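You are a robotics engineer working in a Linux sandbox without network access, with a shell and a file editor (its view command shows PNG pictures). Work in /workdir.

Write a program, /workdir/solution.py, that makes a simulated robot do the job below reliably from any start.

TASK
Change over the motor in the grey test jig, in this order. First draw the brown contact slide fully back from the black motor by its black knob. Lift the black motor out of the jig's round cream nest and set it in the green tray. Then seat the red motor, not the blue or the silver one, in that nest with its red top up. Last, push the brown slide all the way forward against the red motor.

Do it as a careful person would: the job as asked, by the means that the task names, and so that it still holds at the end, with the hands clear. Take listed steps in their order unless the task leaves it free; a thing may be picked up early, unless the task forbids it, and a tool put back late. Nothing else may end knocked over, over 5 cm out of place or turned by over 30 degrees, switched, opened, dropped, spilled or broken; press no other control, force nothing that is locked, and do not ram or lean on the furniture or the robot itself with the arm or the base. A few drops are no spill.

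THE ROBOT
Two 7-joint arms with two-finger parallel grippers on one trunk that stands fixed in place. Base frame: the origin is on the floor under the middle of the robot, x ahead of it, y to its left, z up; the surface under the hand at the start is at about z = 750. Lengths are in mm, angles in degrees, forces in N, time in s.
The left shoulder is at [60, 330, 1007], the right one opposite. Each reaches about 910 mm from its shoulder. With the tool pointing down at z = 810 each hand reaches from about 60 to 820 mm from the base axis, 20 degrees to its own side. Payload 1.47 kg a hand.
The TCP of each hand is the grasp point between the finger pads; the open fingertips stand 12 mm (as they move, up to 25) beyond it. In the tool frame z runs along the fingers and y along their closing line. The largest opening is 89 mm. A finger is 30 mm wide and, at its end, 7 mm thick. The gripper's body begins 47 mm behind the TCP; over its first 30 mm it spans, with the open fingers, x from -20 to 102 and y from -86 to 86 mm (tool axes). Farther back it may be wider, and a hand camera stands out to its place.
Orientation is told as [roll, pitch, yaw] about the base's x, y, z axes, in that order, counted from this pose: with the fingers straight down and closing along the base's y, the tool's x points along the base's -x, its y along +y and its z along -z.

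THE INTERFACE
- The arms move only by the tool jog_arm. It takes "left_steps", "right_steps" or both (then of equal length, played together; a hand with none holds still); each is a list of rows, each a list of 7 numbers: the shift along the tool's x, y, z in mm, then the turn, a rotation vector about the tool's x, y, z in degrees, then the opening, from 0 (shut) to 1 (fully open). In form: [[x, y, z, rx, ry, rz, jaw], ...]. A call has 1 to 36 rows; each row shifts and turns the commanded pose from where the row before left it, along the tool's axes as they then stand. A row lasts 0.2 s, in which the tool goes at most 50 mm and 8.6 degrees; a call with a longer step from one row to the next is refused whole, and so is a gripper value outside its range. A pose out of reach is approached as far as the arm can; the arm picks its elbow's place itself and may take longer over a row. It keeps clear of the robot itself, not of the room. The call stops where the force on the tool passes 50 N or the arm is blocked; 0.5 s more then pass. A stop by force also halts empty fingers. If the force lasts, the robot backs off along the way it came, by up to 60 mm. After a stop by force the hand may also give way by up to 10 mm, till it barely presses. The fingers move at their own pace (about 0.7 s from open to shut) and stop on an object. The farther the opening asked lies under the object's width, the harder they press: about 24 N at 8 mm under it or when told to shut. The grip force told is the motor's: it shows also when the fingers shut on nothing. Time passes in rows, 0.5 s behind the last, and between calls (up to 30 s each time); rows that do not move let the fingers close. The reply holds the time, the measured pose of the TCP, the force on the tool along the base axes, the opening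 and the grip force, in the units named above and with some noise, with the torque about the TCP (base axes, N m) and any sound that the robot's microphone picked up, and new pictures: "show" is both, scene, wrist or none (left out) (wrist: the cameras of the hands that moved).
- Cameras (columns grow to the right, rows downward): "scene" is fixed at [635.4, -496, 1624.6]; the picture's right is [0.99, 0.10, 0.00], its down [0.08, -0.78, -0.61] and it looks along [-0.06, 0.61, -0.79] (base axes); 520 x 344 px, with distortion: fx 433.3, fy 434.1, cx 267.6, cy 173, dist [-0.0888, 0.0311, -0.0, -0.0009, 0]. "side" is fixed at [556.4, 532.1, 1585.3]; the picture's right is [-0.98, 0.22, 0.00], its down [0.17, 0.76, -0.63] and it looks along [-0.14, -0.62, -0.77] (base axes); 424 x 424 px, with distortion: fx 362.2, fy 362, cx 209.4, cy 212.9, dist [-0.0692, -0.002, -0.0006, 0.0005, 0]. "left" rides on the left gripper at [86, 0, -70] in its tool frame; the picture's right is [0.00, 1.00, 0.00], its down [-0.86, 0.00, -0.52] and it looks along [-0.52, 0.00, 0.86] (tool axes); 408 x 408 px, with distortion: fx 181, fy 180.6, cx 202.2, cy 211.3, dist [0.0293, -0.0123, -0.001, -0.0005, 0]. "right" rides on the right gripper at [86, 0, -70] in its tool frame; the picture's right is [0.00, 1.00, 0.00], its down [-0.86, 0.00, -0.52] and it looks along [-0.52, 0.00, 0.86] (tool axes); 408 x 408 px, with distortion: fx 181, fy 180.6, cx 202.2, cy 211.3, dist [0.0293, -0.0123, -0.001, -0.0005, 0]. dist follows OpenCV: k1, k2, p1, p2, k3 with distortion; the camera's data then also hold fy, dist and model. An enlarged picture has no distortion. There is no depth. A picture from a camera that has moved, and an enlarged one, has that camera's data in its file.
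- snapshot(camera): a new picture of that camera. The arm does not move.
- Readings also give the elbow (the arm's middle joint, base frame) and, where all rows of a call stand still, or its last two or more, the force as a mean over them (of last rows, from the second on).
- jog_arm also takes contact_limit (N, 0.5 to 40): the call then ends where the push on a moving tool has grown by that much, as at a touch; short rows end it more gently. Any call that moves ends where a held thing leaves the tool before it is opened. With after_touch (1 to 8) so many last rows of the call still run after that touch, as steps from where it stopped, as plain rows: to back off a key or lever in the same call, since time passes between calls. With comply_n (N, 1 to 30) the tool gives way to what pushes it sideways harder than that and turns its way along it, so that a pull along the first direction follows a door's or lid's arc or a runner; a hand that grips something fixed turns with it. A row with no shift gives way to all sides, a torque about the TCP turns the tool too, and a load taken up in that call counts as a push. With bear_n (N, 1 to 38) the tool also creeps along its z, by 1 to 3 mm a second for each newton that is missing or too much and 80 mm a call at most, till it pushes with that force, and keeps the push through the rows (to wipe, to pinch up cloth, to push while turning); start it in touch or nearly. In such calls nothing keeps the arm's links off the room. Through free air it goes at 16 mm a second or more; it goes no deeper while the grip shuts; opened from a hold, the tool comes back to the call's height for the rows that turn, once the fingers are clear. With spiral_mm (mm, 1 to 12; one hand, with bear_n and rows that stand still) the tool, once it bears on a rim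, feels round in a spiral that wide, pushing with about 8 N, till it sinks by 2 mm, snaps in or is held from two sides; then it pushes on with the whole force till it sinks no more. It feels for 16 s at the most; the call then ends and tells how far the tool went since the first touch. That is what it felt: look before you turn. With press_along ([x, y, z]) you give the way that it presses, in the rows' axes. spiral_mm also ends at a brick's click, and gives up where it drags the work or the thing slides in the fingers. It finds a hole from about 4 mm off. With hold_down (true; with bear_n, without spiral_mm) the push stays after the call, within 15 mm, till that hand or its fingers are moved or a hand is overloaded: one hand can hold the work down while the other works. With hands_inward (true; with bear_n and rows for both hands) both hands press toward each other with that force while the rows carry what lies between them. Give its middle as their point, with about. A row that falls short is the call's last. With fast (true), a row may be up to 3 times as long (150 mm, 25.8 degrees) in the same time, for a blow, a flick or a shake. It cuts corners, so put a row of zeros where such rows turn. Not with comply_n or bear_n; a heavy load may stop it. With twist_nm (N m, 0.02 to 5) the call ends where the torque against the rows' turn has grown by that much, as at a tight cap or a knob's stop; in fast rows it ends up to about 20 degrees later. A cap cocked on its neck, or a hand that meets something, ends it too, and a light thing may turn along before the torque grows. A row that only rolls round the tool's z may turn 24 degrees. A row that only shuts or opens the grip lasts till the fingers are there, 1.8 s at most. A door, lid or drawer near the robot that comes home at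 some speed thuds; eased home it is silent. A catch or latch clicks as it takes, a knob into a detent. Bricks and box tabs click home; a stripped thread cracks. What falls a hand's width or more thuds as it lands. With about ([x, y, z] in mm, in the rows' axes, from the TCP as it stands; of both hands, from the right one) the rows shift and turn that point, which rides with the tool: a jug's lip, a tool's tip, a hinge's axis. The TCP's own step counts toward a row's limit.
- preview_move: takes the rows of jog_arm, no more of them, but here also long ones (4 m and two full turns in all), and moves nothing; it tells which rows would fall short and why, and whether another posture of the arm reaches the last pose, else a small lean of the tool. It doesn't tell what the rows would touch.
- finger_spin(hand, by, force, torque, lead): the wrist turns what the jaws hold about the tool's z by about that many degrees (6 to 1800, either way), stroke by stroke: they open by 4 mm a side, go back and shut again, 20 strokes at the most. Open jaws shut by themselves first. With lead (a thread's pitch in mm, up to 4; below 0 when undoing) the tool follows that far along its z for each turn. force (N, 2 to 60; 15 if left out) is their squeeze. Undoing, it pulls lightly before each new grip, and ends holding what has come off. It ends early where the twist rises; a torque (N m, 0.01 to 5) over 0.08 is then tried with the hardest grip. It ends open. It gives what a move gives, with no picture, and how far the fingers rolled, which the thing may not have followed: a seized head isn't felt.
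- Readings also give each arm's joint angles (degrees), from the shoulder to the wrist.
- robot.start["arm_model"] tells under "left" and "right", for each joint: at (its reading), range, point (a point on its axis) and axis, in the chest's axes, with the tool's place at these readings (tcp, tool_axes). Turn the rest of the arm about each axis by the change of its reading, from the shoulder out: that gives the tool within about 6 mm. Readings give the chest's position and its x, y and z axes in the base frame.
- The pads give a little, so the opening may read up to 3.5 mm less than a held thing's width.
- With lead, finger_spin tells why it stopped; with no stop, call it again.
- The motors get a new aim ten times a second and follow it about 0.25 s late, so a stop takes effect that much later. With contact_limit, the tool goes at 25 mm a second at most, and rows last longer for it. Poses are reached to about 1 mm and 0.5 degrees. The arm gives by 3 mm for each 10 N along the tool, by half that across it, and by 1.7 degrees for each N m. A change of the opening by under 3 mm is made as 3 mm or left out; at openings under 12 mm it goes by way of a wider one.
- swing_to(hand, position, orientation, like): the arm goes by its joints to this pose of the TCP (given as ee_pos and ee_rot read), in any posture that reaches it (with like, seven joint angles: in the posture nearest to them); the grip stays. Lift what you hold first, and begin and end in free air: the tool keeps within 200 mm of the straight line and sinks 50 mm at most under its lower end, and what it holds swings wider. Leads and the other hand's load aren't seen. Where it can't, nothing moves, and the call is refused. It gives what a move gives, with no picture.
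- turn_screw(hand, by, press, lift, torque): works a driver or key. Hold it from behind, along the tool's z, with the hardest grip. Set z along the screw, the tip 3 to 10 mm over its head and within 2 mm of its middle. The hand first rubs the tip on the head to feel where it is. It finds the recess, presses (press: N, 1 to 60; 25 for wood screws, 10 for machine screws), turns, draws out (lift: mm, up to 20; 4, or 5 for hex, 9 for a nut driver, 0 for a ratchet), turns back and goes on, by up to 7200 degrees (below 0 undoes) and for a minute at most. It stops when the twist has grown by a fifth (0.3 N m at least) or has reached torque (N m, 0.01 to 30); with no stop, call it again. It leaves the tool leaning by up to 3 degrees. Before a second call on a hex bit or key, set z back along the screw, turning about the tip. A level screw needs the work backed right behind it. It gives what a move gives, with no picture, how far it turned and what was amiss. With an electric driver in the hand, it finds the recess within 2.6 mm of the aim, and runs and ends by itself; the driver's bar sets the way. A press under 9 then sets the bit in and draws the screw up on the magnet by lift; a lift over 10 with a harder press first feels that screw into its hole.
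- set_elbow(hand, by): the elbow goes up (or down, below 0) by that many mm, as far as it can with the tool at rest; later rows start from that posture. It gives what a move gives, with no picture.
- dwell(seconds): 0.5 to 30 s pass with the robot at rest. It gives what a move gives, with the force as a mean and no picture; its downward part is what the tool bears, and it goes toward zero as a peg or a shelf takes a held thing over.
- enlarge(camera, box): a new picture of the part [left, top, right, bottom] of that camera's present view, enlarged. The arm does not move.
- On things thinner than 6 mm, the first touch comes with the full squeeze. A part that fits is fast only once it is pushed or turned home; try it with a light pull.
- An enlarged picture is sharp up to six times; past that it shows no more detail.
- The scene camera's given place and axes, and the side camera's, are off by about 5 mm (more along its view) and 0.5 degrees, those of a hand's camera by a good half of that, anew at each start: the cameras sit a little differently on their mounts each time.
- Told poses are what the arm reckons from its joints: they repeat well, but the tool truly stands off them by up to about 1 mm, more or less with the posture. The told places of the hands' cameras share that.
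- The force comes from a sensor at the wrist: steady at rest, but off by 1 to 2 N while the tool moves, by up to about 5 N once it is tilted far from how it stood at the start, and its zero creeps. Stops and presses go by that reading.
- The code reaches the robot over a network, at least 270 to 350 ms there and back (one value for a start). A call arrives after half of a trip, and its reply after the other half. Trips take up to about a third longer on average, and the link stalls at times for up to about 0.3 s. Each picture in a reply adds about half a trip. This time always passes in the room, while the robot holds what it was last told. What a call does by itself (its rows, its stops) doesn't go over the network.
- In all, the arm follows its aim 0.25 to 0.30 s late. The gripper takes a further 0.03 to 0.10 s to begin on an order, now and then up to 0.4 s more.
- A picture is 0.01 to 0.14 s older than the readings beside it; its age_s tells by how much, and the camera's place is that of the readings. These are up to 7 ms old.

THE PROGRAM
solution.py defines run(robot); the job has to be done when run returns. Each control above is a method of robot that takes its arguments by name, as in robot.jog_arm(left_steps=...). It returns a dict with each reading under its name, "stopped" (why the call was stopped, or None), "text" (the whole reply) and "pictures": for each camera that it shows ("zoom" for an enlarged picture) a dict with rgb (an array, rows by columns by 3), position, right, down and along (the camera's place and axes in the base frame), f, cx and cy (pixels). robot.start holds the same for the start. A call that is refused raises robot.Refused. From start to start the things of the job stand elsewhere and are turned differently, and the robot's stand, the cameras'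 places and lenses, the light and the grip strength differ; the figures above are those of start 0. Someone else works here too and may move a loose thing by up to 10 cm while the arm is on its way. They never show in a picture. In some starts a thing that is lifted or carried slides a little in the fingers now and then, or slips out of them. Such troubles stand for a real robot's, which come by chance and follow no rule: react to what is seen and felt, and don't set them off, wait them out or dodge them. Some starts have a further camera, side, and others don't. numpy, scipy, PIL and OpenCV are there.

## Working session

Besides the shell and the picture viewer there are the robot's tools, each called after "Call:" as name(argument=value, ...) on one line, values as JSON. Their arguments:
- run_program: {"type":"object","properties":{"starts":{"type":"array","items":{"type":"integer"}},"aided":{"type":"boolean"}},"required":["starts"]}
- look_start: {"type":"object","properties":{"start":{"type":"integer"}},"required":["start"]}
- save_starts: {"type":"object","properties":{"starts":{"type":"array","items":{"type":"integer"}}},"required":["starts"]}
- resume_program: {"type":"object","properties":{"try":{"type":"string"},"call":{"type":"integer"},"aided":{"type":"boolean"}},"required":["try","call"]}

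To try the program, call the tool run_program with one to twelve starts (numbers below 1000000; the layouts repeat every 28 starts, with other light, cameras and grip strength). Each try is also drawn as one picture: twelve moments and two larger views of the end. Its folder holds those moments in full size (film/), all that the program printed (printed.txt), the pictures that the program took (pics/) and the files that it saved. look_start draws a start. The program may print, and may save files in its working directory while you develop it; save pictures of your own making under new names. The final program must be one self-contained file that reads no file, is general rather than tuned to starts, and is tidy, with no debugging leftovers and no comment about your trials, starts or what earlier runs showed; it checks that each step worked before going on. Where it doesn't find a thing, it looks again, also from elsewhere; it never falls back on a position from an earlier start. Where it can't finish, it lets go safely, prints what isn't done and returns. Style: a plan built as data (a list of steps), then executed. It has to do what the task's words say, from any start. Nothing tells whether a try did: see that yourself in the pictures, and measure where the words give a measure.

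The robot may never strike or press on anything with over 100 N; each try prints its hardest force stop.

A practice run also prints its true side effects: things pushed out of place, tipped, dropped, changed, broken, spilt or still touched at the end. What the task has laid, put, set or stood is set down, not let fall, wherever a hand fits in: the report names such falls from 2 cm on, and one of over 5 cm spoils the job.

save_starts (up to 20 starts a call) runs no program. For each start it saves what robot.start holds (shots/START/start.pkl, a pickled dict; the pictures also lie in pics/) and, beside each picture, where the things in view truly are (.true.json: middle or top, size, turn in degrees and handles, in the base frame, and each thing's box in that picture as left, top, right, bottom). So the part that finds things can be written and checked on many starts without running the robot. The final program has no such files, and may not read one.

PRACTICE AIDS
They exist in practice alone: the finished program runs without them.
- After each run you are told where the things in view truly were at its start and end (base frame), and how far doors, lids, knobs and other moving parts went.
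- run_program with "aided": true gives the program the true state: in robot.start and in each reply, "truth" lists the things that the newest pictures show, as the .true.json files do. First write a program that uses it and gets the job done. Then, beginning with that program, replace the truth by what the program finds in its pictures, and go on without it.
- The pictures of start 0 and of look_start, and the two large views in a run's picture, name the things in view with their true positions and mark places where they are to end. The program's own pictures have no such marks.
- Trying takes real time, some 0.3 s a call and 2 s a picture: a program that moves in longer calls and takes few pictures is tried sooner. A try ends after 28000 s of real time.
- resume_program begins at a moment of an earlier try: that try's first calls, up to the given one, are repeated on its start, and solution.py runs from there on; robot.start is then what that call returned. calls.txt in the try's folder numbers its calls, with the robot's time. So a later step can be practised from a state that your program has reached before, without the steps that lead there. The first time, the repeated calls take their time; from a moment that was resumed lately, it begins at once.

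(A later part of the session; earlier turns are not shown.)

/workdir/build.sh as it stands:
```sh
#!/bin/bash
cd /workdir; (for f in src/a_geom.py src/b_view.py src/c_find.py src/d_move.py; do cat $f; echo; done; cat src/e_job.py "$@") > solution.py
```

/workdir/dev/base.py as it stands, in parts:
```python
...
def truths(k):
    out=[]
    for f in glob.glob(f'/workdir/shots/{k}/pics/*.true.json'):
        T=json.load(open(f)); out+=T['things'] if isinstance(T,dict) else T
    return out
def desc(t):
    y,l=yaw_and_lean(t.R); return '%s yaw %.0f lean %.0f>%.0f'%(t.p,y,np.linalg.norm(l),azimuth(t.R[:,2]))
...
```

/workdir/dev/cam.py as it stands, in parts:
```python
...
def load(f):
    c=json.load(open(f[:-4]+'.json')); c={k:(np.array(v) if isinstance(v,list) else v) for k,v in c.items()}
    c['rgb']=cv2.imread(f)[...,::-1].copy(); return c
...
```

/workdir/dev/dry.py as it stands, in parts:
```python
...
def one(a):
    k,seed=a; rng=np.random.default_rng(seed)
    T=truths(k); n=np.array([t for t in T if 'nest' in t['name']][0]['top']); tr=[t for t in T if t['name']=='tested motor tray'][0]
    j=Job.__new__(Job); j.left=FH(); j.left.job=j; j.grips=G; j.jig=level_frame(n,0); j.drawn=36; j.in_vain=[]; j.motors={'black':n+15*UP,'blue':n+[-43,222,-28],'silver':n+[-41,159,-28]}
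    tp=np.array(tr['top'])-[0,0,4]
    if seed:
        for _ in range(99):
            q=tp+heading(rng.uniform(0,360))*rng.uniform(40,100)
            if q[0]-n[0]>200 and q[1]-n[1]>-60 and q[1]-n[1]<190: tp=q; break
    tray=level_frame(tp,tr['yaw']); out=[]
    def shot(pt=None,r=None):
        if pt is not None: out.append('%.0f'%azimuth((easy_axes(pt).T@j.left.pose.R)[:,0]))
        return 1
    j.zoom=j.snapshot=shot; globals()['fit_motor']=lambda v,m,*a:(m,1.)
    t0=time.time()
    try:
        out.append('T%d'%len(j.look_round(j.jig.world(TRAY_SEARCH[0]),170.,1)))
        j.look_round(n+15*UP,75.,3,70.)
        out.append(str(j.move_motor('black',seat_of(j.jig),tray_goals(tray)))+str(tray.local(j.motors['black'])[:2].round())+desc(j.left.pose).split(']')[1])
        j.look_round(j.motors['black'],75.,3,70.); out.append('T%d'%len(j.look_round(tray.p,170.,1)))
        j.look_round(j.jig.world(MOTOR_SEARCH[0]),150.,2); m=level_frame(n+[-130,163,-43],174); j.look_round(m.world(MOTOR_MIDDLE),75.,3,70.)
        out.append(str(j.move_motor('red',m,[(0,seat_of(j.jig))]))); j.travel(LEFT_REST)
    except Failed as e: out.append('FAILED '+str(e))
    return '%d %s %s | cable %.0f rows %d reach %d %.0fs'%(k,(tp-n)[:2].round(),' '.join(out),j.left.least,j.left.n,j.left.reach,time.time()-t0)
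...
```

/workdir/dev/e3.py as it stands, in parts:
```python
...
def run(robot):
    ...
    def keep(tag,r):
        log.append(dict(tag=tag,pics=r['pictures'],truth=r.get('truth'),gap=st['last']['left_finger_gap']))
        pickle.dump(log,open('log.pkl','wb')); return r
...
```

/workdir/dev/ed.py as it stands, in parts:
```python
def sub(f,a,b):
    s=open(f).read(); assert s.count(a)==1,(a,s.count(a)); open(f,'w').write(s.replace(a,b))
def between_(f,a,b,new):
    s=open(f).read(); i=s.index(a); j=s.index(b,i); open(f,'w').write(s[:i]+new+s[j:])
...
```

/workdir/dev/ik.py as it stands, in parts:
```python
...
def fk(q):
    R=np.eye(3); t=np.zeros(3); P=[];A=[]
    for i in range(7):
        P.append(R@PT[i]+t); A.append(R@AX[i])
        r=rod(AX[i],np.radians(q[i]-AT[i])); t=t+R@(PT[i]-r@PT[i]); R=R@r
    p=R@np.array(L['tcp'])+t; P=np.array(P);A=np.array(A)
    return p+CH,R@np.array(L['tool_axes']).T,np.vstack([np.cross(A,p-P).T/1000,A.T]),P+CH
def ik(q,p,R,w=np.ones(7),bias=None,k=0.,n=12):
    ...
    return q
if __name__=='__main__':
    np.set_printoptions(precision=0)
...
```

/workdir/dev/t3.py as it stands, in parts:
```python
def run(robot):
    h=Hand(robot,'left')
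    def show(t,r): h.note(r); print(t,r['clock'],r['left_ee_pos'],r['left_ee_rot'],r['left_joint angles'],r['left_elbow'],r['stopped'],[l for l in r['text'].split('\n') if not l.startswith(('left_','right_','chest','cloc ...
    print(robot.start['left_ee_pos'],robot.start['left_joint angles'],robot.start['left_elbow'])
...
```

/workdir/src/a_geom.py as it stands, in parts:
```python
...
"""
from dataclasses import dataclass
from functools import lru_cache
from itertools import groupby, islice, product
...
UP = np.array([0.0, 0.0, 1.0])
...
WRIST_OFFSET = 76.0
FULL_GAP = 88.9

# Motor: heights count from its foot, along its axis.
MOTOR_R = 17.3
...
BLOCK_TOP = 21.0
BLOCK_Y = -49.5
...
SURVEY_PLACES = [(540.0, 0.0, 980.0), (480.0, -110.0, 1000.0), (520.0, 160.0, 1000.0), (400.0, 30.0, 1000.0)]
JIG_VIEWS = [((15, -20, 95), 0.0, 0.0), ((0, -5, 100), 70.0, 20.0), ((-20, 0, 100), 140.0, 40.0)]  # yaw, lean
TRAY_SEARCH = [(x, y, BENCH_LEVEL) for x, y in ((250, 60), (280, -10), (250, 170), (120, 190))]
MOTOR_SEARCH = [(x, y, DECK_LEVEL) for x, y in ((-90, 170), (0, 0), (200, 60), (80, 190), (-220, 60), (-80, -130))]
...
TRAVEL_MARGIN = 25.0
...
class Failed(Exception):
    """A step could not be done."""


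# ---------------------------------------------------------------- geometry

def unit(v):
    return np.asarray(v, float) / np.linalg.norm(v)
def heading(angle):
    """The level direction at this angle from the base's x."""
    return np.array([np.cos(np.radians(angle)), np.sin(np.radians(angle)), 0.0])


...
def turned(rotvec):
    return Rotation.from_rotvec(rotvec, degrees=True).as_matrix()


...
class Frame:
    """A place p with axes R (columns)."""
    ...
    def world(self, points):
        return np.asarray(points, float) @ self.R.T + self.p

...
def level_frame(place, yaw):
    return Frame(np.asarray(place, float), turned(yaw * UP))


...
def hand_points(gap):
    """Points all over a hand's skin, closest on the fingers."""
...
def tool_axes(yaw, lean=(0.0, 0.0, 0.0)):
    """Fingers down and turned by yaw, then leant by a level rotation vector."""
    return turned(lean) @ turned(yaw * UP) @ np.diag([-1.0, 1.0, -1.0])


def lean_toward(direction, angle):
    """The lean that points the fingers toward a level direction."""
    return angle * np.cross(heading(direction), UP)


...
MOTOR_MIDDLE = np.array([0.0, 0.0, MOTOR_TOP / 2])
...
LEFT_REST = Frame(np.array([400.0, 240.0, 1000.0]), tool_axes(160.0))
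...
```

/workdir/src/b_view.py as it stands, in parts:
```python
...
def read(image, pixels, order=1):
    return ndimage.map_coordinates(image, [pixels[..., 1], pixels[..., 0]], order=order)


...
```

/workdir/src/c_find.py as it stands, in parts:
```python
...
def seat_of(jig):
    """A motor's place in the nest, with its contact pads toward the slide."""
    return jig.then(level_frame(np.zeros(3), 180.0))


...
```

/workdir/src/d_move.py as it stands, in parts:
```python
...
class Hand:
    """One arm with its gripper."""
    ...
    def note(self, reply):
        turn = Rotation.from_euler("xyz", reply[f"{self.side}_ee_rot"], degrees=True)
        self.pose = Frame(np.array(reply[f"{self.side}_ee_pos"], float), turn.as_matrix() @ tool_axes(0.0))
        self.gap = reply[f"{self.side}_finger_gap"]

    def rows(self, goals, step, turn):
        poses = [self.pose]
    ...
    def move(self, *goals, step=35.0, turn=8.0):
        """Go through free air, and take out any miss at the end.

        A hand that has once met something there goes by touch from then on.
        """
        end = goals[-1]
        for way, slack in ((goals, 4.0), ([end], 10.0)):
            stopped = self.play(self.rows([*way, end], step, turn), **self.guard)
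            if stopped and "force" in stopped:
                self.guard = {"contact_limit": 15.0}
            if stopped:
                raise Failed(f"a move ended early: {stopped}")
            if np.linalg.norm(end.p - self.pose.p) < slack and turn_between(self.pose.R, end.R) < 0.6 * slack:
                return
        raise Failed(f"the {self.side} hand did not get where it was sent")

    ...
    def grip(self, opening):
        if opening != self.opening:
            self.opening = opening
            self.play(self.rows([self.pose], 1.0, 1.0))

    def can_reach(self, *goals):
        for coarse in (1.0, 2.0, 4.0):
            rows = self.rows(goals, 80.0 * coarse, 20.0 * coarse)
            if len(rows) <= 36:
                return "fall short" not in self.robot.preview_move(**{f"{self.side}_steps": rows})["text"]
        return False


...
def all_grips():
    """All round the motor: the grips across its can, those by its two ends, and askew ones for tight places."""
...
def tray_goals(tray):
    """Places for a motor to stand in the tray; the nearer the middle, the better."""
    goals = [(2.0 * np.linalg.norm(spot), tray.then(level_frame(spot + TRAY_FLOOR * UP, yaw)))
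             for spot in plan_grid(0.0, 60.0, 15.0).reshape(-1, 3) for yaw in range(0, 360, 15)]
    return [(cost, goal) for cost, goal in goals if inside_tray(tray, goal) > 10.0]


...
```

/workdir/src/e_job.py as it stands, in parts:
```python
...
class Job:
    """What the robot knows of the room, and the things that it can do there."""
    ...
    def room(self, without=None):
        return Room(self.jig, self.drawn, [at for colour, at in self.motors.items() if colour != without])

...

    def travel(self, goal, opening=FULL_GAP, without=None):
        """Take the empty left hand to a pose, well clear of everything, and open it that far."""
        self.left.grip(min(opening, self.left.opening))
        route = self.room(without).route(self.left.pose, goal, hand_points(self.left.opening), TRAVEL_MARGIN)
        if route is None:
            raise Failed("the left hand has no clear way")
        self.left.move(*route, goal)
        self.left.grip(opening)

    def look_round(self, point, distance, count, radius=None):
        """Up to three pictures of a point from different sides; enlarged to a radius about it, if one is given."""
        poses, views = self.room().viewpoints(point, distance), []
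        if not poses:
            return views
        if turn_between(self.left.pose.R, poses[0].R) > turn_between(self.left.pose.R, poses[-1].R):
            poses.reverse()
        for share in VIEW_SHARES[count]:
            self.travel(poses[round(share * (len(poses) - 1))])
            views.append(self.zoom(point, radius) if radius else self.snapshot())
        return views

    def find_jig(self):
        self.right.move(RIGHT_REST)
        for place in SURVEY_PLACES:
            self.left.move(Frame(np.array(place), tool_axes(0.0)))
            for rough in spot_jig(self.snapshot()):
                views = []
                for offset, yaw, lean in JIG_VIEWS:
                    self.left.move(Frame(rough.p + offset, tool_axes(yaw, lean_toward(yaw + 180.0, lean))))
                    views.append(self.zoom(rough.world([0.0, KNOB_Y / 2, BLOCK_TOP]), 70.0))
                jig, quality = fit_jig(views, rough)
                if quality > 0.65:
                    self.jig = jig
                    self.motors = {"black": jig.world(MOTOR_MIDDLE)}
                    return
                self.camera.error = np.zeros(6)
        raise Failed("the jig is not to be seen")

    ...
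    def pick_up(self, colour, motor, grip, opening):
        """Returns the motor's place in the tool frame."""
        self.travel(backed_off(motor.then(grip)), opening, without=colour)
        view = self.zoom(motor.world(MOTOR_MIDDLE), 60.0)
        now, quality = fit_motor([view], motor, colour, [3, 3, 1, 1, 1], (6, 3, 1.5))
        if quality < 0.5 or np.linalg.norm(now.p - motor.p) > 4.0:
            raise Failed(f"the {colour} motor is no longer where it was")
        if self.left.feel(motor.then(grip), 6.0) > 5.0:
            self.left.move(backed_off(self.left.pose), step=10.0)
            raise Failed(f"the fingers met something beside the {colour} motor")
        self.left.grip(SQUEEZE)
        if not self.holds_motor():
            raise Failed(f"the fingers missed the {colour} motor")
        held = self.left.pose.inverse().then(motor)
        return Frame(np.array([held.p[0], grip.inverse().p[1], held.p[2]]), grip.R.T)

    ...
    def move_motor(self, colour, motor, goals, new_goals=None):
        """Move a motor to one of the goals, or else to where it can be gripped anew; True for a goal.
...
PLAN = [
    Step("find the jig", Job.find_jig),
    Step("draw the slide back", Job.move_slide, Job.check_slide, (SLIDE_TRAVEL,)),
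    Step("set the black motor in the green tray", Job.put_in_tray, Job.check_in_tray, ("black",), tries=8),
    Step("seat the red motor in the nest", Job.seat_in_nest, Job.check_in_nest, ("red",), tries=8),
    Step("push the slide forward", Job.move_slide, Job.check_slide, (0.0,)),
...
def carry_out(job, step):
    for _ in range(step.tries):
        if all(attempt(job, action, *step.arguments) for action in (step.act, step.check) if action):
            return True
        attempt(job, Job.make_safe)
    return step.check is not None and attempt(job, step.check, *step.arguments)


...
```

```bash
cd /workdir && nproc && cat > dev/dry2.py <<'EOF'
_n=__name__; __name__='x'; exec(open('/workdir/dev/ik.py').read()); __name__=_n
from multiprocessing import Pool
G=all_grips()
def eul(R): return Rotation.from_matrix(R@tool_axes(0.).T).as_euler('xyz',degrees=True)
class Rob:
    class Refused(Exception): pass
    def __init__(s,q): s.q=np.array(q,float); s.gap=FULL_GAP; s.hist=[]; s.short=0; s.n=0; s.start=s.reply(); s.swings=0
    def reply(s,st=None):
        p,R,_,P=fk(s.q); return {'left_ee_pos':p,'left_ee_rot':eul(R),'left_finger_gap':s.gap,'left_joint angles':list(s.q),'stopped':st,'text':'','left_elbow':P[3]}
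    def run(s,rows,rec=None):
        q=s.q; p,R,_,_=fk(q); worst=0
        for r in rows:
            n=int(max(np.linalg.norm(r[:3])/25,np.linalg.norm(r[3:6])/6))+1
            for i in range(1,n+1):
                q,e=ik(q,p+R@r[:3]*i/n,R@turned(np.array(r[3:6])*i/n),n=6); worst=max(worst,e)
                if rec is not None: rec.append(q)
            p=p+R@r[:3]; R=R@turned(r[3:6])
        return q,worst
    def jog_arm(s,left_steps,**k):
        rows=np.array(left_steps)
        s.q,e=s.run(rows,s.hist); s.short=max(s.short,e); s.n+=len(rows)+4; s.gap=max(rows[-1,6]*FULL_GAP,35); return s.reply()
    def preview_move(s,left_steps): return {'text':'fall short' if s.run(np.array(left_steps))[1]>3 else ''}
    def set_elbow(s,hand,by):
        p,R,_,_=fk(s.q); s.n+=8
        for i in range(40):
            _,_,Jm,P=fk(s.q); nv=np.linalg.svd(Jm)[2][-1]
            c=[ik(s.q+sg*2*nv,p,R)[0] for sg in (1,-1)]; z=[fk(x)[3][3,2] for x in c]
            if max(z)<P[3,2]+0.1: break
            s.q=c[int(np.argmax(z))]
        return s.reply()
    def swing_to(s,hand,position,orientation,like):
        R=Rotation.from_euler('xyz',orientation,degrees=True).as_matrix()@tool_axes(0.); s.swings+=1
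        s.q=ik(like,np.array(position),R,n=60)[0]; s.n+=12; return s.reply()
def one(a):
    k,seed=a; rng=np.random.default_rng(seed)
    T=truths(k); n=np.array([t for t in T if 'nest' in t['name']][0]['top']); tr=[t for t in T if t['name']=='tested motor tray'][0]
    rob=Rob(pickle.load(open(f'/workdir/shots/{k}/start.pkl','rb'))['left_joint angles'])
    j=Job.__new__(Job); j.robot=rob; j.left=Hand(rob,'left'); j.grips=G; j.jig=level_frame(n,0); j.drawn=36; j.in_vain=[]; j.motors={'black':n+15*UP,'blue':n+[-43,222,-28],'silver':n+[-41,159,-28]}
    tp=np.array(tr['top'])-[0,0,4]
    if seed:
        for _ in range(99):
            q=tp+heading(rng.uniform(0,360))*rng.uniform(0,100)
            if q[0]-n[0]>200 and q[1]-n[1]>-60 and q[1]-n[1]<190: tp=q; break
    tray=level_frame(tp,tr['yaw']); out=[]
    j.zoom=j.snapshot=lambda *a:1; globals()['fit_motor']=lambda v,m,*a:(m,1.)
    def mark(t):
        h=np.abs(np.array(rob.hist+[rob.q])).max(0); out.append('%s[%d %d %d %d]%s'%(t,h[0],h[2],h[4],h[6],'!%d'%rob.short if rob.short>3 else '')); rob.hist.clear(); rob.short=0
    try:
        j.left.move(Frame(np.array(SURVEY_PLACES[0]),tool_axes(0.)))
        for offset,yaw,lean in JIG_VIEWS: j.left.move(Frame(n+offset,tool_axes(yaw,lean_toward(yaw+180.,lean))))
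        rest=getattr(j,'rest_left',lambda:j.travel(LEFT_REST))
        rest(); j.look_round(j.jig.world([0.0,BLOCK_Y-18,BLOCK_TOP]),90.,2,85.); mark('J')
        j.look_round(j.jig.world(TRAY_SEARCH[0]),170.,1)
        j.look_round(n+15*UP,75.,3,70.); mark('L')
        j.move_motor('black',seat_of(j.jig),tray_goals(tray)); mark('B'); out.append('%d'%rob.q[4])
        j.look_round(j.motors['black'],75.,3,70.); j.look_round(tray.p,170.,1); mark('C')
        j.look_round(j.jig.world(MOTOR_SEARCH[0]),150.,2); m=level_frame(n+[-130,163,-43],174); j.look_round(m.world(MOTOR_MIDDLE),75.,3,70.)
        j.move_motor('red',m,[(0,seat_of(j.jig))]); j.look_round(n+15*UP,75.,3,70.); mark('R'); rest(); mark('E')
    except Failed as e: mark('X'); out.append('FAILED '+str(e))
    return '%d %s %s | rows %d sw %d'%(k,n[:2].round(),' '.join(out),rob.n,rob.swings)
if __name__=='__main__':
    if len(sys.argv)>2: exec(open(sys.argv[2]).read())
    with Pool(4) as p: print('\n'.join(p.map(one,[(k,int(sys.argv[1])*(k+1)) for k in range(28)])))
EOF
time OMP_NUM_THREADS=1 python dev/dry2.py 0
```

```text
2
0 [515. -30.] J[89 52 62 150] L[94 58 50 98] B[72 42 77 98] 62 C[52 26 80 118] R[174 130 68 108] E[170 149 24 107] | rows 715 sw 0
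1 [565. -30.] J[79 47 64 148] L[82 48 43 97] B[53 32 65 97] 44 C[47 31 67 50] R[83 49 50 96] E[52 21 9 96] | rows 700 sw 0
2 [565. -30.] J[88 56 69 150] L[85 51 49 99] B[65 25 49 99] 35 C[46 22 66 97] R[76 41 41 92] E[42 12 4 92] | rows 721 sw 0
3 [565. -30.] J[74 42 61 154] L[80 45 40 96] B[51 25 59 96] 52 C[44 28 78 114] R[175 131 70 120] E[148 103 69 45] | rows 712 sw 0
4 [615. -30.] J[94 66 71 154] L[79 45 61 104] B[46 31 69 104] 49 C[40 37 68 108] R[94 74 67 115] E[75 47 31 114] | rows 721 sw 0
5 [515. -30.] J[87 50 60 152] L[93 57 48 98] B[72 41 76 98] 59 C[48 33 81 129] R[160 128 70 100] E[73 39 14 99] | rows 711 sw 0
6 [565.  20.] J[59 28 74 154] L[72 41 28 94] B[52 21 37 94] 24 C[38 22 56 49] R[58 28 30 90] E[31 4 1 89] | rows 698 sw 0
7 [565.  20.] J[130 128 94 168] L[103 79 96 115] B[93 59 109 115] 90 C[61 55 96 148] R[124 104 91 113] E[135 130 32 112] | rows 707 sw 0
8 [615. -30.] J[83 55 67 152] L[75 41 56 98] B[51 22 52 98] 43 C[46 33 66 100] R[91 69 63 108] E[63 35 23 107] | rows 718 sw 0
9 [565. -30.] J[86 54 68 150] L[85 51 47 98] B[108 65 30 98] 21 C[41 24 52 57] R[82 48 38 96] E[50 20 8 95] | rows 702 sw 0
10 [515. -80.] J[91 52 37 150] L[94 54 52 99] B[103 52 37 99] 25 C[45 27 55 85] R[96 56 43 99] E[66 31 13 99] | rows 726 sw 0
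11 [615. -30.] J[71 42 59 151] L[70 35 50 90] B[36 18 43 90] 33 C[46 29 58 54] R[66 38 42 93] E[25 8 10 81] | rows 690 sw 0
12 [565. -30.] J[75 42 61 153] L[80 46 40 96] B[51 27 60 96] 45 C[41 34 66 103] R[111 87 60 110] E[87 56 27 109] | rows 727 sw 0
13 [615. -30.] J[93 64 71 154] L[78 45 60 104] B[54 32 60 104] 48 C[45 36 68 108] R[94 74 67 115] E[75 47 31 114] | rows 720 sw 0
14 [515. -30.] J[148 136 85 158] L[103 72 86 104] B[86 45 118 104] 75 C[51 35 84 142] R[156 125 77 104] E[87 54 19 103] | rows 725 sw 0
15 [565. -30.] J[87 55 69 150] L[85 51 48 99] B[56 35 76 99] 51 C[46 38 71 113] R[175 133 70 120] E[148 103 69 45] | rows 712 sw 0
16 [615. -30.] J[72 43 60 154] L[70 36 51 91] B[47 18 40 91] 37 C[35 25 60 91] R[82 58 56 98] E[46 18 10 97] | rows 716 sw 0
17 [515.  20.] J[53 17 83 152] L[63 30 13 91] B[82 49 31 91] -25 C[23 18 46 81] R[29 25 14 91] E[9 25 8 84] | rows 712 sw 0
18 [615. -30.] J[71 42 59 153] L[70 35 50 90] B[47 15 40 90] 33 C[46 28 59 53] R[66 38 42 93] E[25 8 10 82] | rows 688 sw 0
19 [565. -30.] J[102 69 75 153] L[89 55 56 101] B[60 29 107 103] 56 C[47 33 79 123] R[175 133 70 120] E[148 103 69 45] | rows 713 sw 0
20 [615. -30.] J[93 64 71 154] L[78 45 60 104] B[54 30 60 104] 47 C[49 36 67 50] R[83 61 57 99] E[48 20 11 98] | rows 689 sw 0
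21 [565. -30.] J[75 42 61 152] L[80 46 40 96] B[51 25 60 96] 50 C[47 27 74 104] R[111 88 63 113] E[96 65 31 112] | rows 718 sw 0
22 [515. -30.] J[104 66 74 152] L[97 62 61 99] B[76 43 81 99] 60 C[50 32 81 129] R[160 129 71 100] E[72 39 14 99] | rows 709 sw 0
23 [565. -30.] J[80 47 65 149] L[82 48 43 97] B[53 27 65 97] 47 C[48 31 70 53] R[85 51 52 97] E[54 23 10 97] | rows 693 sw 0
24 [615. -30.] J[95 66 71 154] L[79 46 61 105] B[46 26 69 105] 51 C[45 35 71 109] R[94 74 67 115] E[76 47 31 114] | rows 718 sw 0
25 [565. -30.] J[75 42 61 152] L[81 46 40 96] B[51 25 60 96] 46 C[49 32 68 47] R[84 50 52 97] E[52 22 9 96] | rows 691 sw 0
26 [565. -30.] J[75 42 61 152] L[80 46 40 96] B[51 25 60 96] 49 C[51 30 73 107] R[86 52 57 98] E[55 25 11 98] | rows 714 sw 0
27 [565. -30.] J[103 70 75 153] L[89 55 57 101] B[60 28 107 103] 52 C[45 37 70 110] R[161 127 58 97] E[52 21 9 96] | rows 717 sw 0
real	1m12.474s
user	2m17.760s
sys	0m3.155s
```

```bash
cd /workdir && cat > dev/v1.py <<'EOF'
_tr=Job.travel
def _t(s,*a,**k):
    s.left.note(s.robot.set_elbow(hand='left',by=300.)); _tr(s,*a,**k)
Job.travel=_t
EOF
cat dev/v1.py > dev/v2.py; echo "VIEW_SHARES[3]=[0.,1.,.5]" >> dev/v2.py
sed -i 's/for k in range(28)\]/for k in ([int(x) for x in os.environ["KS"].split()] if "KS" in os.environ else range(28))]/; s/Pool(4)/Pool(2)/' dev/dry2.py
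export KS="0 3 6 7 9 10 14 17 19 27" OMP_NUM_THREADS=1; python dev/dry2.py 0 dev/v1.py; echo; python dev/dry2.py 0 dev/v2.py
```

```text
0 [515. -30.] J[81 45 62 150] L[58 21 11 87] B[43 8 9 87] 6 C[39 9 59 73] R[44 26 25 91] E[22 15 6 85] | rows 893 sw 0
3 [565. -30.] J[61 29 61 154] L[61 25 19 84] B[33 15 26 84] 26 C[25 11 56 75] R[63 35 24 91] E[24 10 7 84] | rows 898 sw 0
6 [565.  20.] J[59 28 74 154] L[54 23 12 85] B[39 13 6 85] -4 C[28 10 31 77] R[38 20 12 90] E[17 14 6 85] | rows 874 sw 0
7 [565.  20.] J[106 80 94 168] L[54 23 12 85] B[39 13 6 85] 0 C[16 8 47 76] R[54 32 22 90] E[18 13 6 85] | rows 882 sw 0
9 [565. -30.] J[65 30 68 150] L[61 26 19 84] B[87 49 40 84] -26 C[32 11 29 85] R[45 23 17 90] E[24 11 7 84] | rows 878 sw 0
10 [515. -80.] J[73 35 33 150] L[68 26 17 84] B[37 20 23 84] 22 C[45 19 44 85] R[60 19 13 90] E[30 11 6 84] | rows 910 sw 0
14 [515. -30.] J[99 58 85 158] L[58 20 11 87] B[43 8 9 87] 2 C[32 11 56 75] R[44 24 24 91] E[23 14 5 85] | rows 900 sw 0
17 [515.  20.] J[53 17 83 152] L[49 16 13 89] B[90 64 56 89] -42 C[31 13 37 84] R[37 19 11 90] E[18 16 5 86] | rows 887 sw 0
19 [565. -30.] J[74 38 75 153] L[61 25 19 84] B[34 15 26 84] 26 C[27 12 52 78] R[60 32 22 91] E[24 10 7 84] | rows 897 sw 0
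27 [565. -30.] J[75 39 75 153] L[61 25 19 84] B[33 15 22 84] 19 C[33 16 41 85] R[45 24 18 90] E[24 10 7 84] | rows 903 sw 0

0 [515. -30.] J[81 45 62 150] L[58 21 11 87] B[44 5 4 3] -4 C[41 11 63 73] R[44 20 20 91] E[35 7 3 2] | rows 904 sw 0
3 [565. -30.] J[61 29 61 154] L[61 25 19 84] B[41 12 18 16] 18 C[25 15 63 75] R[55 27 18 91] E[41 14 6 2] | rows 908 sw 0
6 [565.  20.] J[59 28 74 154] L[54 23 12 85] B[42 13 17 11] -15 C[32 11 39 77] R[39 20 12 90] E[30 6 2 2] | rows 885 sw 0
7 [565.  20.] J[106 80 94 168] L[54 23 12 85] B[42 11 13 9] -12 C[15 8 47 76] R[54 33 23 90] E[31 6 3 2] | rows 892 sw 0
9 [565. -30.] J[65 30 68 150] L[61 26 19 84] B[90 51 37 81] -24 C[38 19 44 85] R[46 23 17 90] E[41 14 6 2] | rows 885 sw 0
10 [515. -80.] J[73 35 33 150] L[68 26 17 84] B[46 17 16 19] 16 C[37 26 55 85] R[59 20 13 90] E[46 15 6 2] | rows 918 sw 0
14 [515. -30.] J[99 58 85 158] L[58 20 11 87] B[44 6 8 3] -7 C[35 15 63 75] R[43 19 17 90] E[35 7 3 2] | rows 911 sw 0
17 [515.  20.] J[53 17 83 152] L[49 16 13 89] B[93 70 80 80] -51 C[36 20 50 83] R[43 10 3 88] E[33 8 3 1] | rows 901 sw 0
19 [565. -30.] J[74 38 75 153] L[61 25 19 84] B[42 12 18 17] 18 C[27 18 62 78] R[53 24 16 90] E[41 13 6 2] | rows 908 sw 0
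27 [565. -30.] J[75 39 75 153] L[61 25 19 84] B[41 12 14 17] 12 C[39 26 56 85] R[47 22 16 89] E[41 13 6 2] | rows 912 sw 0
```

```bash
cd /workdir && cat dev/v1.py > dev/v3.py; cat >> dev/v3.py <<'EOF'
_cr=Hand.can_reach
def _c(s,*g):
    r=_cr(s,*g); print(r,desc(g[1]),'->',desc(g[3]),s.robot.q.round(),s.robot.run(np.array(s.rows(g,80,20)))); return r
Hand.can_reach=_c
EOF
export KS="17" OMP_NUM_THREADS=1; python dev/dry2.py 0 dev/v3.py | cut -c1-250; grep -E "can_reach|choose_way" runs/020_start353/trace.txt | cut -c1-400
```

```text
True [508.9  23.5 834. ] yaw 150 lean 40>-30 -> [850.3  46.  786. ] yaw 163 lean 40>-17 [ 30.  12.   4. 120.  -1.  39. -89.] (array([  6.8,  59.5,  18.2,  68.3, -43.1,  16.9,  31.1]), np.float64(0.07978677950866338))
True [385. 183. 789.] yaw 144 lean 0>0 -> [515.  20. 827.] yaw 150 lean 0>0 [  6. -10.  19. 150.   5.  40.  86.] (array([ 23.2,  20.6,  12.4, 105.1,  -5.3,  54.8,   7.9]), np.float64(0.005497573419465003))
17 [515.  20.] J[53 17 83 152] L[49 16 13 89] B[90 64 56 89] -42 C[31 13 37 84] R[37 19 11 90] E[18 16 5 86] | rows 887 sw 0
can_reach (.. <[482.9  43.3 871.8] z>-36/140.0 x>-36> <[508.9  24.4 833.5] z>-36/140.0 x>-36> <[851.   49.4 821. ] z>-25/140.0 x>-25> <[851.   49.4 786. ] z>-25/140.0 x>-25> <[821.8  62.8 829.3] z>-25/140.0 x>-25>) -> True at <[504.7  28.  885. ] z>-35/169.6 x>-124> gap 88.9 F [0.0, -0.2, -0.4] t 69.1
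choose_way (.. black <[514.5  20.3 796.5] z>-18/0.0 x>-179> .. ..) -> (<[ 5.6 -4.3 37. ] z>142/140.0 x>142> 49.60 <[857.4  46.5 754. ] z>0/0.0 x>-167>) 
can_reach (.. <[385.1 182.6 839.1] z>152/180.0 x>-29> <[385.1 182.6 789.1] z>152/180.0 x>-29> <[515.3  19.8 861. ] z>0/180.0 x>-23> <[515.3  19.8 826. ] z>0/180.0 x>-23> <[515.3  19.8 881. ] z>0/180.0 x>-23>) -> True at <[386.2 182.7 845. ] z>66/179.8 x>66> gap 88.9 F [-0.1, -0.3, 0.0] t 144.1
choose_way (.. red <[385.1 182.6 754.1] z>-28/0.0 x>174> .. ..) -> (<[ 0.  0. 35.] z>0/180.0 x>158> 49.60 <[515.3  19.8 796. ] z>0/0.0 x>180>) 
```

```bash
cd /workdir && cat dev/v1.py > dev/v3.py; cat >> dev/v3.py <<'EOF'
_j=Rob.jog_arm
def _c(s,left_steps,**k):
    n=len(s.hist); r=_j(s,left_steps,**k); p,R,_,_=fk(s.q); print(len(left_steps),desc(Frame(p,R)),s.q.round(),np.abs(s.hist[n:]).max(0).round()); return r
Rob.jog_arm=_c
EOF
export KS="17" OMP_NUM_THREADS=1; python dev/dry2.py 0 dev/v3.py | cut -c1-250 | sed -n 5,26p
```

```text
12 [ 400.  240. 1000.] yaw 160 lean 0>87 [ 31. -25. -14. 135.  -6.  70.   1.] [ 54.  25.  16. 146.  70.  70.  66.]
13 [493.3 -29.5 903.5] yaw 170 lean 18>-40 [ 31.  11.   9. 121.  -3.  30.  32.] [ 31.  24.   9. 135.   3.  69.  32.]
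13 [493.3 -29.5 903.5] yaw 110 lean 18>-40 [ 23.  11.  17. 121.  -6.  30. -26.] [ 31.  11.  17. 121.   6.  30.  32.]
12 [657.8 118.  876.3] yaw 160 lean 42>-20 [ 20.  23.  -2. 124.  -9.  -9.   8.] [ 23.  23.  17. 126.  13.  30.  26.]
16 [504.1  27.4 885.8] yaw 236 lean 10>-34 [ 50.  12. -16. 120.   5.  39.  86.] [ 50.  23.  16. 126.   9.  39.  86.]
18 [504.1  27.4 885.8] yaw 146 lean 10>-34 [ 40.  12.  -6. 120.   2.  39.  -1.] [ 50.  12.  16. 120.   5.  39.  86.]
18 [504.1  27.4 885.8] yaw 56 lean 10>-34 [ 30.  12.   4. 120.  -1.  39. -89.] [ 40.  12.   6. 120.   2.  39.  89.]
1 [504.1  27.4 885.8] yaw 56 lean 10>-34 [ 30.  12.   4. 120.  -1.  39. -89.] [ 30.  12.   4. 120.   1.  39.  89.]
19 [481.1  39.6 872.3] yaw 150 lean 40>-30 [ 90.  13. -64. 147. -39. -17.  43.] [ 91.  13.  64. 147.  45.  39.  89.]
14 [508.9  23.5 834. ] yaw 150 lean 40>-30 [ 74.  25. -48. 139. -42. -23.  50.] [ 88.  25.  62. 146.  42.  23.  50.]
1 [508.9  23.5 834. ] yaw 150 lean 40>-30 [ 74.  25. -48. 139. -42. -23.  50.] [ 74.  25.  48. 139.  42.  23.  50.]
5 [508.9  23.5 849. ] yaw 150 lean 40>-30 [ 73.  21. -48. 139. -43. -20.  50.] [ 74.  24.  48. 139.  43.  22.  50.]
30 [850.3  46.  811. ] yaw 163 lean 40>-17 [  9.  71.  20.  51. -40.  23.  24.] [ 69.  71.  44. 137.  57.  23.  57.]
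2 [850.3  46.  811. ] yaw 163 lean 40>-17 [  9.  71.  20.  51. -40.  23.  24.] [ 9. 71. 20. 51. 40. 23. 24.]
17 [850.3  46.  781. ] yaw 163 lean 40>-17 [ 10.  75.  20.  49. -40.  21.  24.] [10. 75. 20. 51. 40. 22. 24.]
1 [850.3  46.  781. ] yaw 163 lean 40>-17 [ 10.  75.  20.  49. -40.  21.  24.] [10. 75. 20. 49. 40. 21. 24.]
6 [819.6  55.4 819.3] yaw 163 lean 40>-17 [  7.  60.  17.  68. -43.  16.  31.] [ 9. 71. 19. 68. 43. 19. 31.]
13 [809.8  61.  824.7] yaw 100 lean 42>-20 [  9.  56.  12.  75. -35.   8. -35.] [18. 57. 12. 75. 35. 14. 35.]
1 [809.8  61.  824.7] yaw 100 lean 42>-20 [  9.  56.  12.  75. -35.   8. -35.] [ 9. 56. 12. 75. 35.  8. 35.]
15 [809.8  61.  824.7] yaw 175 lean 42>-20 [27. 56. -8. 76. 24.  7. -3.] [27. 56.  8. 78. 24.  7. 54.]
15 [809.8  61.  824.7] yaw 250 lean 42>-20 [ 31.  57. -13.  75.  37.   9.  63.] [32. 57. 14. 77. 37. 10. 64.]
13 [749.9  82.4 876.3] yaw 190 lean 42>-20 [ 14.  38.   5.  98. -19.   2.  46.] [22. 54.  5. 98. 19.  6. 85.]
```

```bash
cd /workdir && cp -r src dev/src_v2 && cat > /tmp/e1.py <<'EOF'
exec(open('dev/ed.py').read())
sub(A,'''from dataclasses import dataclass
''','''from contextlib import suppress
from dataclasses import dataclass
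''')
sub(A,'''    """A step could not be done."""
''','''    """A step could not be done."""


class FellShort(Failed):
    """A hand did not get where it was sent."""
''')
sub(A,'''FULL_GAP = 88.9
''','''FULL_GAP = 88.9
REST_JOINTS = [15.0, -25.0, 0.0, 135.0, 0.0, 70.0, 0.0]
''')
sub(D,'''        self.gap = reply[f"{self.side}_finger_gap"]
''','''        self.gap = reply[f"{self.side}_finger_gap"]
        self.twists = np.abs(reply[f"{self.side}_joint angles"])[[2, 4]]  # of the upper arm and the forearm
''')
sub(D,'''raise Failed(f"the {self.side} hand did not get''','''raise FellShort(f"the {self.side} hand did not get''')
sub(D,'''    def can_reach(self, *goals):''','''    def raise_elbow(self):
        """With its elbow on top, the arm has least cause to wind itself up."""
        if self.twists[0] > 15.0:
            with suppress(self.robot.Refused):
                self.note(self.robot.set_elbow(hand=self.side, by=300.0))

    def is_wound_up(self):
        return self.twists.max() > 90.0

    def swing(self, goal, joints):
        angles = Rotation.from_matrix(goal.R @ tool_axes(0.0).T).as_euler("xyz", degrees=True)
        self.note(self.robot.swing_to(hand=self.side, position=goal.p.tolist(), orientation=angles.tolist(),
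                                      like=joints))

    def can_reach(self, *goals):''')
between_(E,'    def travel(self','    def look_round','''    def take_route(self, goal, without=None):
        route = self.room(without).route(self.left.pose, goal, hand_points(self.left.opening), TRAVEL_MARGIN)
        if route is None:
            raise Failed("the left hand has no clear way")
        self.left.move(*route, goal)

    def ease_arm(self):
        """A wound-up arm loses reach: unwind it, high in free air."""
        self.left.raise_elbow()
        if self.left.is_wound_up():
            with suppress(FellShort):
                self.take_route(LEFT_REST)
            if self.left.is_wound_up() and np.linalg.norm(self.left.pose.p - LEFT_REST.p) < 60.0:
                with suppress(self.robot.Refused):
                    self.left.swing(LEFT_REST, REST_JOINTS)

    def travel(self, goal, opening=FULL_GAP, without=None):
        """Take the empty left hand to a pose, well clear of everything, and open it that far."""
        self.left.grip(min(opening, self.left.opening))
        self.ease_arm()
        self.take_route(goal, without)
        self.left.grip(opening)

''')
sub(E,'''            self.travel(poses[round(share * (len(poses) - 1))])
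''','''            with suppress(FellShort):
                self.travel(poses[round(share * (len(poses) - 1))])
''')
sub(E,'''            self.left.move(Frame(np.array(place), tool_axes(0.0)))
''','''            self.left.move(Frame(np.array(place), tool_axes(0.0)))
            self.left.raise_elbow()
''')
EOF
cat dev/ed.py; python /tmp/e1.py; sed -n 30,85p src/e_job.py; cut -c1-60 runs/016_start353/calls.txt | sed -n '38,90p' | tr '\n' ';'
```

```text
def sub(f,a,b):
    s=open(f).read(); assert s.count(a)==1,(a,s.count(a)); open(f,'w').write(s.replace(a,b))
def between_(f,a,b,new):
    s=open(f).read(); i=s.index(a); j=s.index(b,i); open(f,'w').write(s[:i]+new+s[j:])
A,B,C,D,E=['/workdir/src/%s.py'%n for n in ('a_geom','b_view','c_find','d_move','e_job')]
        middle = np.array([self.lens["cx"], self.lens["cy"]])
        box = middle + self.lens["f"] / depth * np.array([[x - radius, y - radius], [x + radius, y + radius]])
        box = np.clip(box, 0, len(self.lens["rgb"]) - 1).astype(int).ravel().tolist()
        return View(self.robot.enlarge(camera="left", box=box)["pictures"]["zoom"], self.camera, self.left.gap)

    def take_route(self, goal, without=None):
        route = self.room(without).route(self.left.pose, goal, hand_points(self.left.opening), TRAVEL_MARGIN)
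        if route is None:
            raise Failed("the left hand has no clear way")
        self.left.move(*route, goal)

    def ease_arm(self):
        """A wound-up arm loses reach: unwind it, high in free air."""
        self.left.raise_elbow()
        if self.left.is_wound_up():
            with suppress(FellShort):
                self.take_route(LEFT_REST)
            if self.left.is_wound_up() and np.linalg.norm(self.left.pose.p - LEFT_REST.p) < 60.0:
                with suppress(self.robot.Refused):
                    self.left.swing(LEFT_REST, REST_JOINTS)

    def travel(self, goal, opening=FULL_GAP, without=None):
        """Take the empty left hand to a pose, well clear of everything, and open it that far."""
        self.left.grip(min(opening, self.left.opening))
        self.ease_arm()
        self.take_route(goal, without)
        self.left.grip(opening)

    def look_round(self, point, distance, count, radius=None):
        """Up to three pictures of a point from different sides; enlarged to a radius about it, if one is given."""
        poses, views = self.room().viewpoints(point, distance), []
        if not poses:
            return views
        if turn_between(self.left.pose.R, poses[0].R) > turn_between(self.left.pose.R, poses[-1].R):
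            poses.reverse()
        for share in VIEW_SHARES[count]:
            with suppress(FellShort):
                self.travel(poses[round(share * (len(poses) - 1))])
            views.append(self.zoom(point, radius) if radius else self.snapshot())
        return views

    def find_jig(self):
        self.right.move(RIGHT_REST)
        for place in SURVEY_PLACES:
            self.left.move(Frame(np.array(place), tool_axes(0.0)))
            self.left.raise_elbow()
            for rough in spot_jig(self.snapshot()):
                views = []
                for offset, yaw, lean in JIG_VIEWS:
                    self.left.move(Frame(rough.p + offset, tool_axes(yaw, lean_toward(yaw + 180.0, lean))))
                    views.append(self.zoom(rough.world([0.0, KNOB_Y / 2, BLOCK_TOP]), 70.0))
                jig, quality = fit_jig(views, rough)
                if quality > 0.65:
                    self.jig = jig
                    self.motors = {"black": jig.world(MOTOR_MIDDLE)}
                    return
38 92.7 s jog_arm;39 93.0 s snapshot;40 93.7 s snapshot;41 94.5 s preview_move;42 94.9 s preview_move;43 95.2 s preview_move;44 95.6 s preview_move;45 96.0 s preview_move;46 96.3 s preview_move;47 96.7 s preview_move;48 97.1 s preview_move;49 97.4 s preview_move;50 97.8 s preview_move;51 98.1 s preview_move;52 98.5 s preview_move;53 98.8 s preview_move;54 99.1 s preview_move;55 99.5 s preview_move;56 99.8 s preview_move;57 100.2 s preview_move;58 100.5 s preview_move;59 100.9 s preview_move;60 101.2 s preview_move;61 101.6 s preview_move;62 101.9 s preview_move;63 102.3 s preview_move;64 102.6 s preview_move;65 103.0 s preview_move;66 104.8 s jog_arm;67 106.2 s jog_arm;68 108.4 s jog_arm;69 111.2 s jog_arm;70 112.7 s jog_arm;71 113.0 s snapshot;72 117.0 s jog_arm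;73 117.4 s enlarge;74 122.1 s jog_arm;75 122.4 s enlarge;76 125.8 s jog_arm;77 126.9 s jog_arm;78 131.2 s jog_arm;79 131.5 s snapshot;80 135.5 s jog_arm;81 135.9 s enlarge;82 140.6 s jog_arm;83 141.0 s enlarge;84 144.5 s jog_arm;85 145.5 s jog_arm;86 149.9 s jog_arm;87 150.2 s snapshot;88 154.2 s jog_arm;89 154.6 s enlarge;90 159.3 s jog_arm;
```

```bash
cd /workdir && grep -E "^fit_jig" runs/016_start353/trace.txt | cut -c1-200; sed -n 1,60p src/b_view.py; cat dev/truthlog.py; cat dev/h4.py
```

```text
fit_jig (.. <[515.2  20.8 797. ] z>0/0.0 x>-6>) -> (<[515.3  19.8 795.9] z>0/0.0 x>-0> 0.96) 

# ---------------------------------------------------------------- pictures

class Camera:
    """The left hand's camera: its place on the tool and its mounting error."""

    def __init__(self, picture, tool):
        self.on_tool = tool.inverse().then(self.told(picture))
        self.error = np.zeros(6)

    @staticmethod
    def told(picture):
        axes = np.array([picture["right"], picture["down"], picture["along"]], float).T
        return Frame(np.array(picture["position"], float), axes)

    def mount(self):
        return Frame(self.error[:3], turned(self.error[3:]))


def ramp(value, low, high):
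    return np.clip((value - low) / (high - low), 0.0, 1.0)


# How much a pixel looks like each thing, from about 0 to about 1.
LOOKS = {
    "black": lambda r, g, b: np.exp(-np.maximum(g, b) / 70.0),
    "grey": lambda r, g, b: np.exp(-r / 110.0),
    "red": lambda r, g, b: ramp((r - g - 2.0 * np.maximum(g - b, 0.0)) / (r + 25.0), 0.05, 0.55),
    "blue": lambda r, g, b: ramp((b - np.maximum(r, g)) / (b + 25.0), 0.05, 0.45),
    "silver": lambda r, g, b: ramp(np.minimum(r, b), 50.0, 170.0),
    "brown": lambda r, g, b: ramp((r - b) / (r + 25.0), 0.0, 0.55),
    "cream": lambda r, g, b: 0.7 * np.log(r + g + 20.0) + 4.0 * (np.minimum(r, g) - b) / (g + 25.0),
    "green": lambda r, g, b: ramp((g - 0.35 * r - 0.65 * b) / (g + 8.0), 0.1, 0.4),
}


class View:
    """One picture of the hand's camera."""

    def __init__(self, picture, camera, gap):
        self.camera, self.told = camera, Camera.told(picture)
        self.rgb = cv2.GaussianBlur(np.asarray(picture["rgb"], np.float32), (0, 0), 0.8)
        self.f = np.array([picture["f"], picture.get("fy", picture["f"])])
        self.centre = np.array([picture["cx"], picture["cy"]])
        self.dist = np.asarray(picture.get("dist", np.zeros(5)), float)
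        self.looks = {}
        tool = self.told.then(camera.on_tool.inverse())
        self.free = 1 - self.cover([tool.world(part.reshape(-1, 3)) for part in hand_parts(gap)[:5]],
                                   0.035 * self.f[0])

    @property
    def eye(self):
        return self.told.then(self.camera.mount())

    def project(self, points):
        q = self.eye.local(points)
        depth = np.maximum(q[..., 2], 1.0)
        x, y = q[..., 0] / depth, q[..., 1] / depth
        k1, k2, p1, p2, k3 = self.dist
        r2 = np.minimum(x * x + y * y, 3.0)

# ---- dev: compare with the truth
_run0=run
def _near(p):
    c=[t for t in (_truth[0] or []) if t['name']=='motor rotor']
    return min(c,key=lambda t:np.linalg.norm(t['centre']-p)) if c else None
def _cmp(tag,r,mid=None):
    t=_near(mid if r is None else r.p)
    if t: _p('   '+tag,t['centre'],t['axis'],'' if r is None else 'err %s ang %.0f'%(r.world(20*UP)-t['centre'],angle_between(r.R[:,2],t['axis'])))
_carry0=Job.carry
def _carry1(s,colour,held,goal):
    _carry0(s,colour,held,goal); s.snapshot(); _cmp('TRUE held',s.left.pose.then(held))
Job.carry=_carry1
_mm=measure_motor
def measure_motor(v,room,mid,*a):
    r=_mm(v,room,mid,*a); _cmp('TRUE',r,mid); return r
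def run(robot):
    global _rng
    _rng=np.random.default_rng(int(abs(robot.start['left_ee_pos'][0]*1e4+robot.start['pictures']['scene']['position'][0]*10)))
    class R:
        def __getattr__(s,n):
            f=getattr(robot,n)
            if n not in('enlarge','snapshot'): return f
            def g(**k):
                r=f(**k); T=r.get('truth') or []; _truth[0]=T['things'] if isinstance(T,dict) else T; return r
            return g
    _run0(R())

# ---- practice harness: the first measurement of the tray and of the red motor is stale (as if they were moved afterwards)
_once={'tray':1,'red':1}
_ft,_fm=Job.find_tray,Job.find_motor
def _find_tray(s):
    t=_ft(s)
    if _once['tray']:
        _once['tray']=0
        for _ in range(999):
            q=t.shifted(heading(_rng.uniform(0,360))*_rng.uniform(80,100)); l=s.jig.local(q.p)
            if 215<l[0]<300 and -30<l[1]<160: break
        s.tray=t=q; _p('PRACTICE stale tray',q.p)
    return t
def _find_motor(s,c):
    m=_fm(s,c)
    if c=='red' and _once['red']:
        _once['red']=0; m=m.shifted(heading(_rng.uniform(80,100))*_rng.choice([8,25,60,90])); s.motors[c]=m.world(MOTOR_MIDDLE); _p('PRACTICE stale red',m.p)
    return m
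Job.find_tray,Job.find_motor=_find_tray,_find_motor
```

```bash
cd /workdir && cat > dev/t3.py <<'EOF'

_sw=Hand.swing
def _s(s,*a):
    print('swing from',s.pose.p,s._j); _sw(s,*a); print('to',s.pose.p,s._j,s._t)
Hand.swing=_s
def run(robot):
    job=Job(robot); job.jig=level_frame([515.3,19.8,795.9],0); job.drawn=36.; job.motors={'black':np.array([767.,84.,769.])}
    print(robot.start['left_ee_pos'],robot.start['left_joint angles'])
    print(carry_out(job,PLAN[2]))
EOF
./build.sh dev/trace.py dev/t3.py
```

```text
(no output)
```

Call:
resume_program(try="016_start353", call=79)

```text
start 353: the program ran to its end; ended at 214 s after 34 calls; force stops 0; side effects: none; picture: runs/023_start353/film.png
truly, at the start (base frame, mm): run test jig contact slide middle [515.0, -30.0, 815.0], slid to 36.0 (shut 0.0, open 36.0); nutless brushless motor middle [496.0, 20.0, 802.0], turned -90.0 degrees; tested motor tray top [857.0, 44.0, 754.0], turned 73.0 degrees; nutless brushless motor middle [366.0, 185.0, 758.0], turned -96.0 degrees; run test jig nest top [515.0, 20.0, 797.0], turned -90.0 degrees; run test jig throttle dial middle [410.0, -140.0, 798.0], turned to 0.0 degrees (shut 0.0, open 150.0); motor rotor middle [515.0, 20.0, 817.0], turned to 0.0 degrees (shut 0.0, open 360.0); spare test lead middle [717.0, -210.0, 1117.0], turned -90.0 degrees; spare test lead middle [717.0, -240.0, 1107.0], turned -90.0 degrees; spare test lead middle [717.0, -270.0, 1097.0], turned -90.0 degrees; motor rotor middle [385.0, 183.0, 774.0], turned to 0.0 degrees (shut 0.0, open 360.0); spare test lead middle [717.0, -300.0, 1087.0], turned -90.0 degrees; motor rotor middle [474.0, 179.0, 774.0], turned to 0.0 degrees (shut 0.0, open 360.0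); untested motor tray middle [410.0, 212.0, 757.0], turned -90.0 degrees; spare test lead middle [717.0, -330.0, 1117.0], turned -90.0 degrees; motor rotor middle [472.0, 242.0, 774.0], turned to 0.0 degrees (shut 0.0, open 360.0)
truly, at the end (base frame, mm): run test jig contact slide middle [515.0, -66.0, 815.0], slid to -0.0 (shut 0.0, open 36.0); nutless brushless motor middle [836.0, 47.0, 759.0], turned -93.0 degrees; tested motor tray top [857.0, 44.0, 754.0], turned 73.0 degrees; nutless brushless motor middle [366.0, 185.0, 758.0], turned -96.0 degrees; run test jig nest top [515.0, 20.0, 797.0], turned -90.0 degrees; motor rotor middle [855.0, 46.0, 774.0], turned to 1.9 degrees (shut 0.0, open 360.0); tested motor tray middle [857.0, 44.0, 757.0], turned 73.0 degrees; motor rotor middle [474.0, 179.0, 774.0], turned to 0.0 degrees (shut 0.0, open 360.0); nutless brushless motor middle [455.0, 177.0, 758.0], turned -85.0 degrees; clip lead middle [332.0, -347.0, 729.0]; clip lead middle [321.0, -332.0, 726.0]; clip lead middle [312.0, -320.0, 725.0]; motor rotor middle [472.0, 242.0, 774.0], turned to 0.0 degrees (shut 0.0, open 360.0); nutless brushless motor middle [453.0, 242.0, 758.0], turned -91.0 degrees; run test jig throttle dial middle [410.0, -140.0, 798.0], turned to 0.0 degrees (shut 0.0, open 150.0); untested motor tray middle [410.0, 212.0, 757.0], turned -90.0 degrees
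truly, parts that move: run test jig contact slide slides from 0 (shut) to 36 (open) mm: 36 at the start, -0 to 36 on the way, -0 at the end; run test jig throttle dial turns from 0 (shut) to 150 (open) degrees: 0 at the start, 0 to 0 on the way, 0 at the end; motor rotor turns from 0 (shut) to 360 (open) degrees: 0 at the start, 0 to 0 on the way, 0 at the end; motor rotor turns from 0 (shut) to 360 (open) degrees: 0 at the start, 0 to 0 on the way, 0 at the end; motor rotor turns from 0 (shut) to 360 (open) degrees: 0 at the start, 0 to 0 on the way, 0 at the end; motor rotor turns from 0 (shut) to 360 (open) degrees: 0 at the start, 0 to 0 on the way, 0 at the end; motor rotor turns from 0 (shut) to 360 (open) degrees: 2 at the start, 2 to 2 on the way, 2 at the end; motor rotor turns from 0 (shut) to 360 (open) degrees: 2.2 at the start, 2.2 to 2.2 on the way, 2.2 at the end
[748.4, 86.3, 875.8] [0.3, 62.5, 54.3, 58.1, 107.7, -42.5, -111.6]
swing from [399.9 240.  999.5] [-53.6, 28.4, 91.7, 107.2, 150.6, -75.8, -153.7]
to [ 400.3  240.3 1000. ] [18.9, -24.3, -3.6, 135.0, -1.5, 69.2, -3.8] 144.0
True
```

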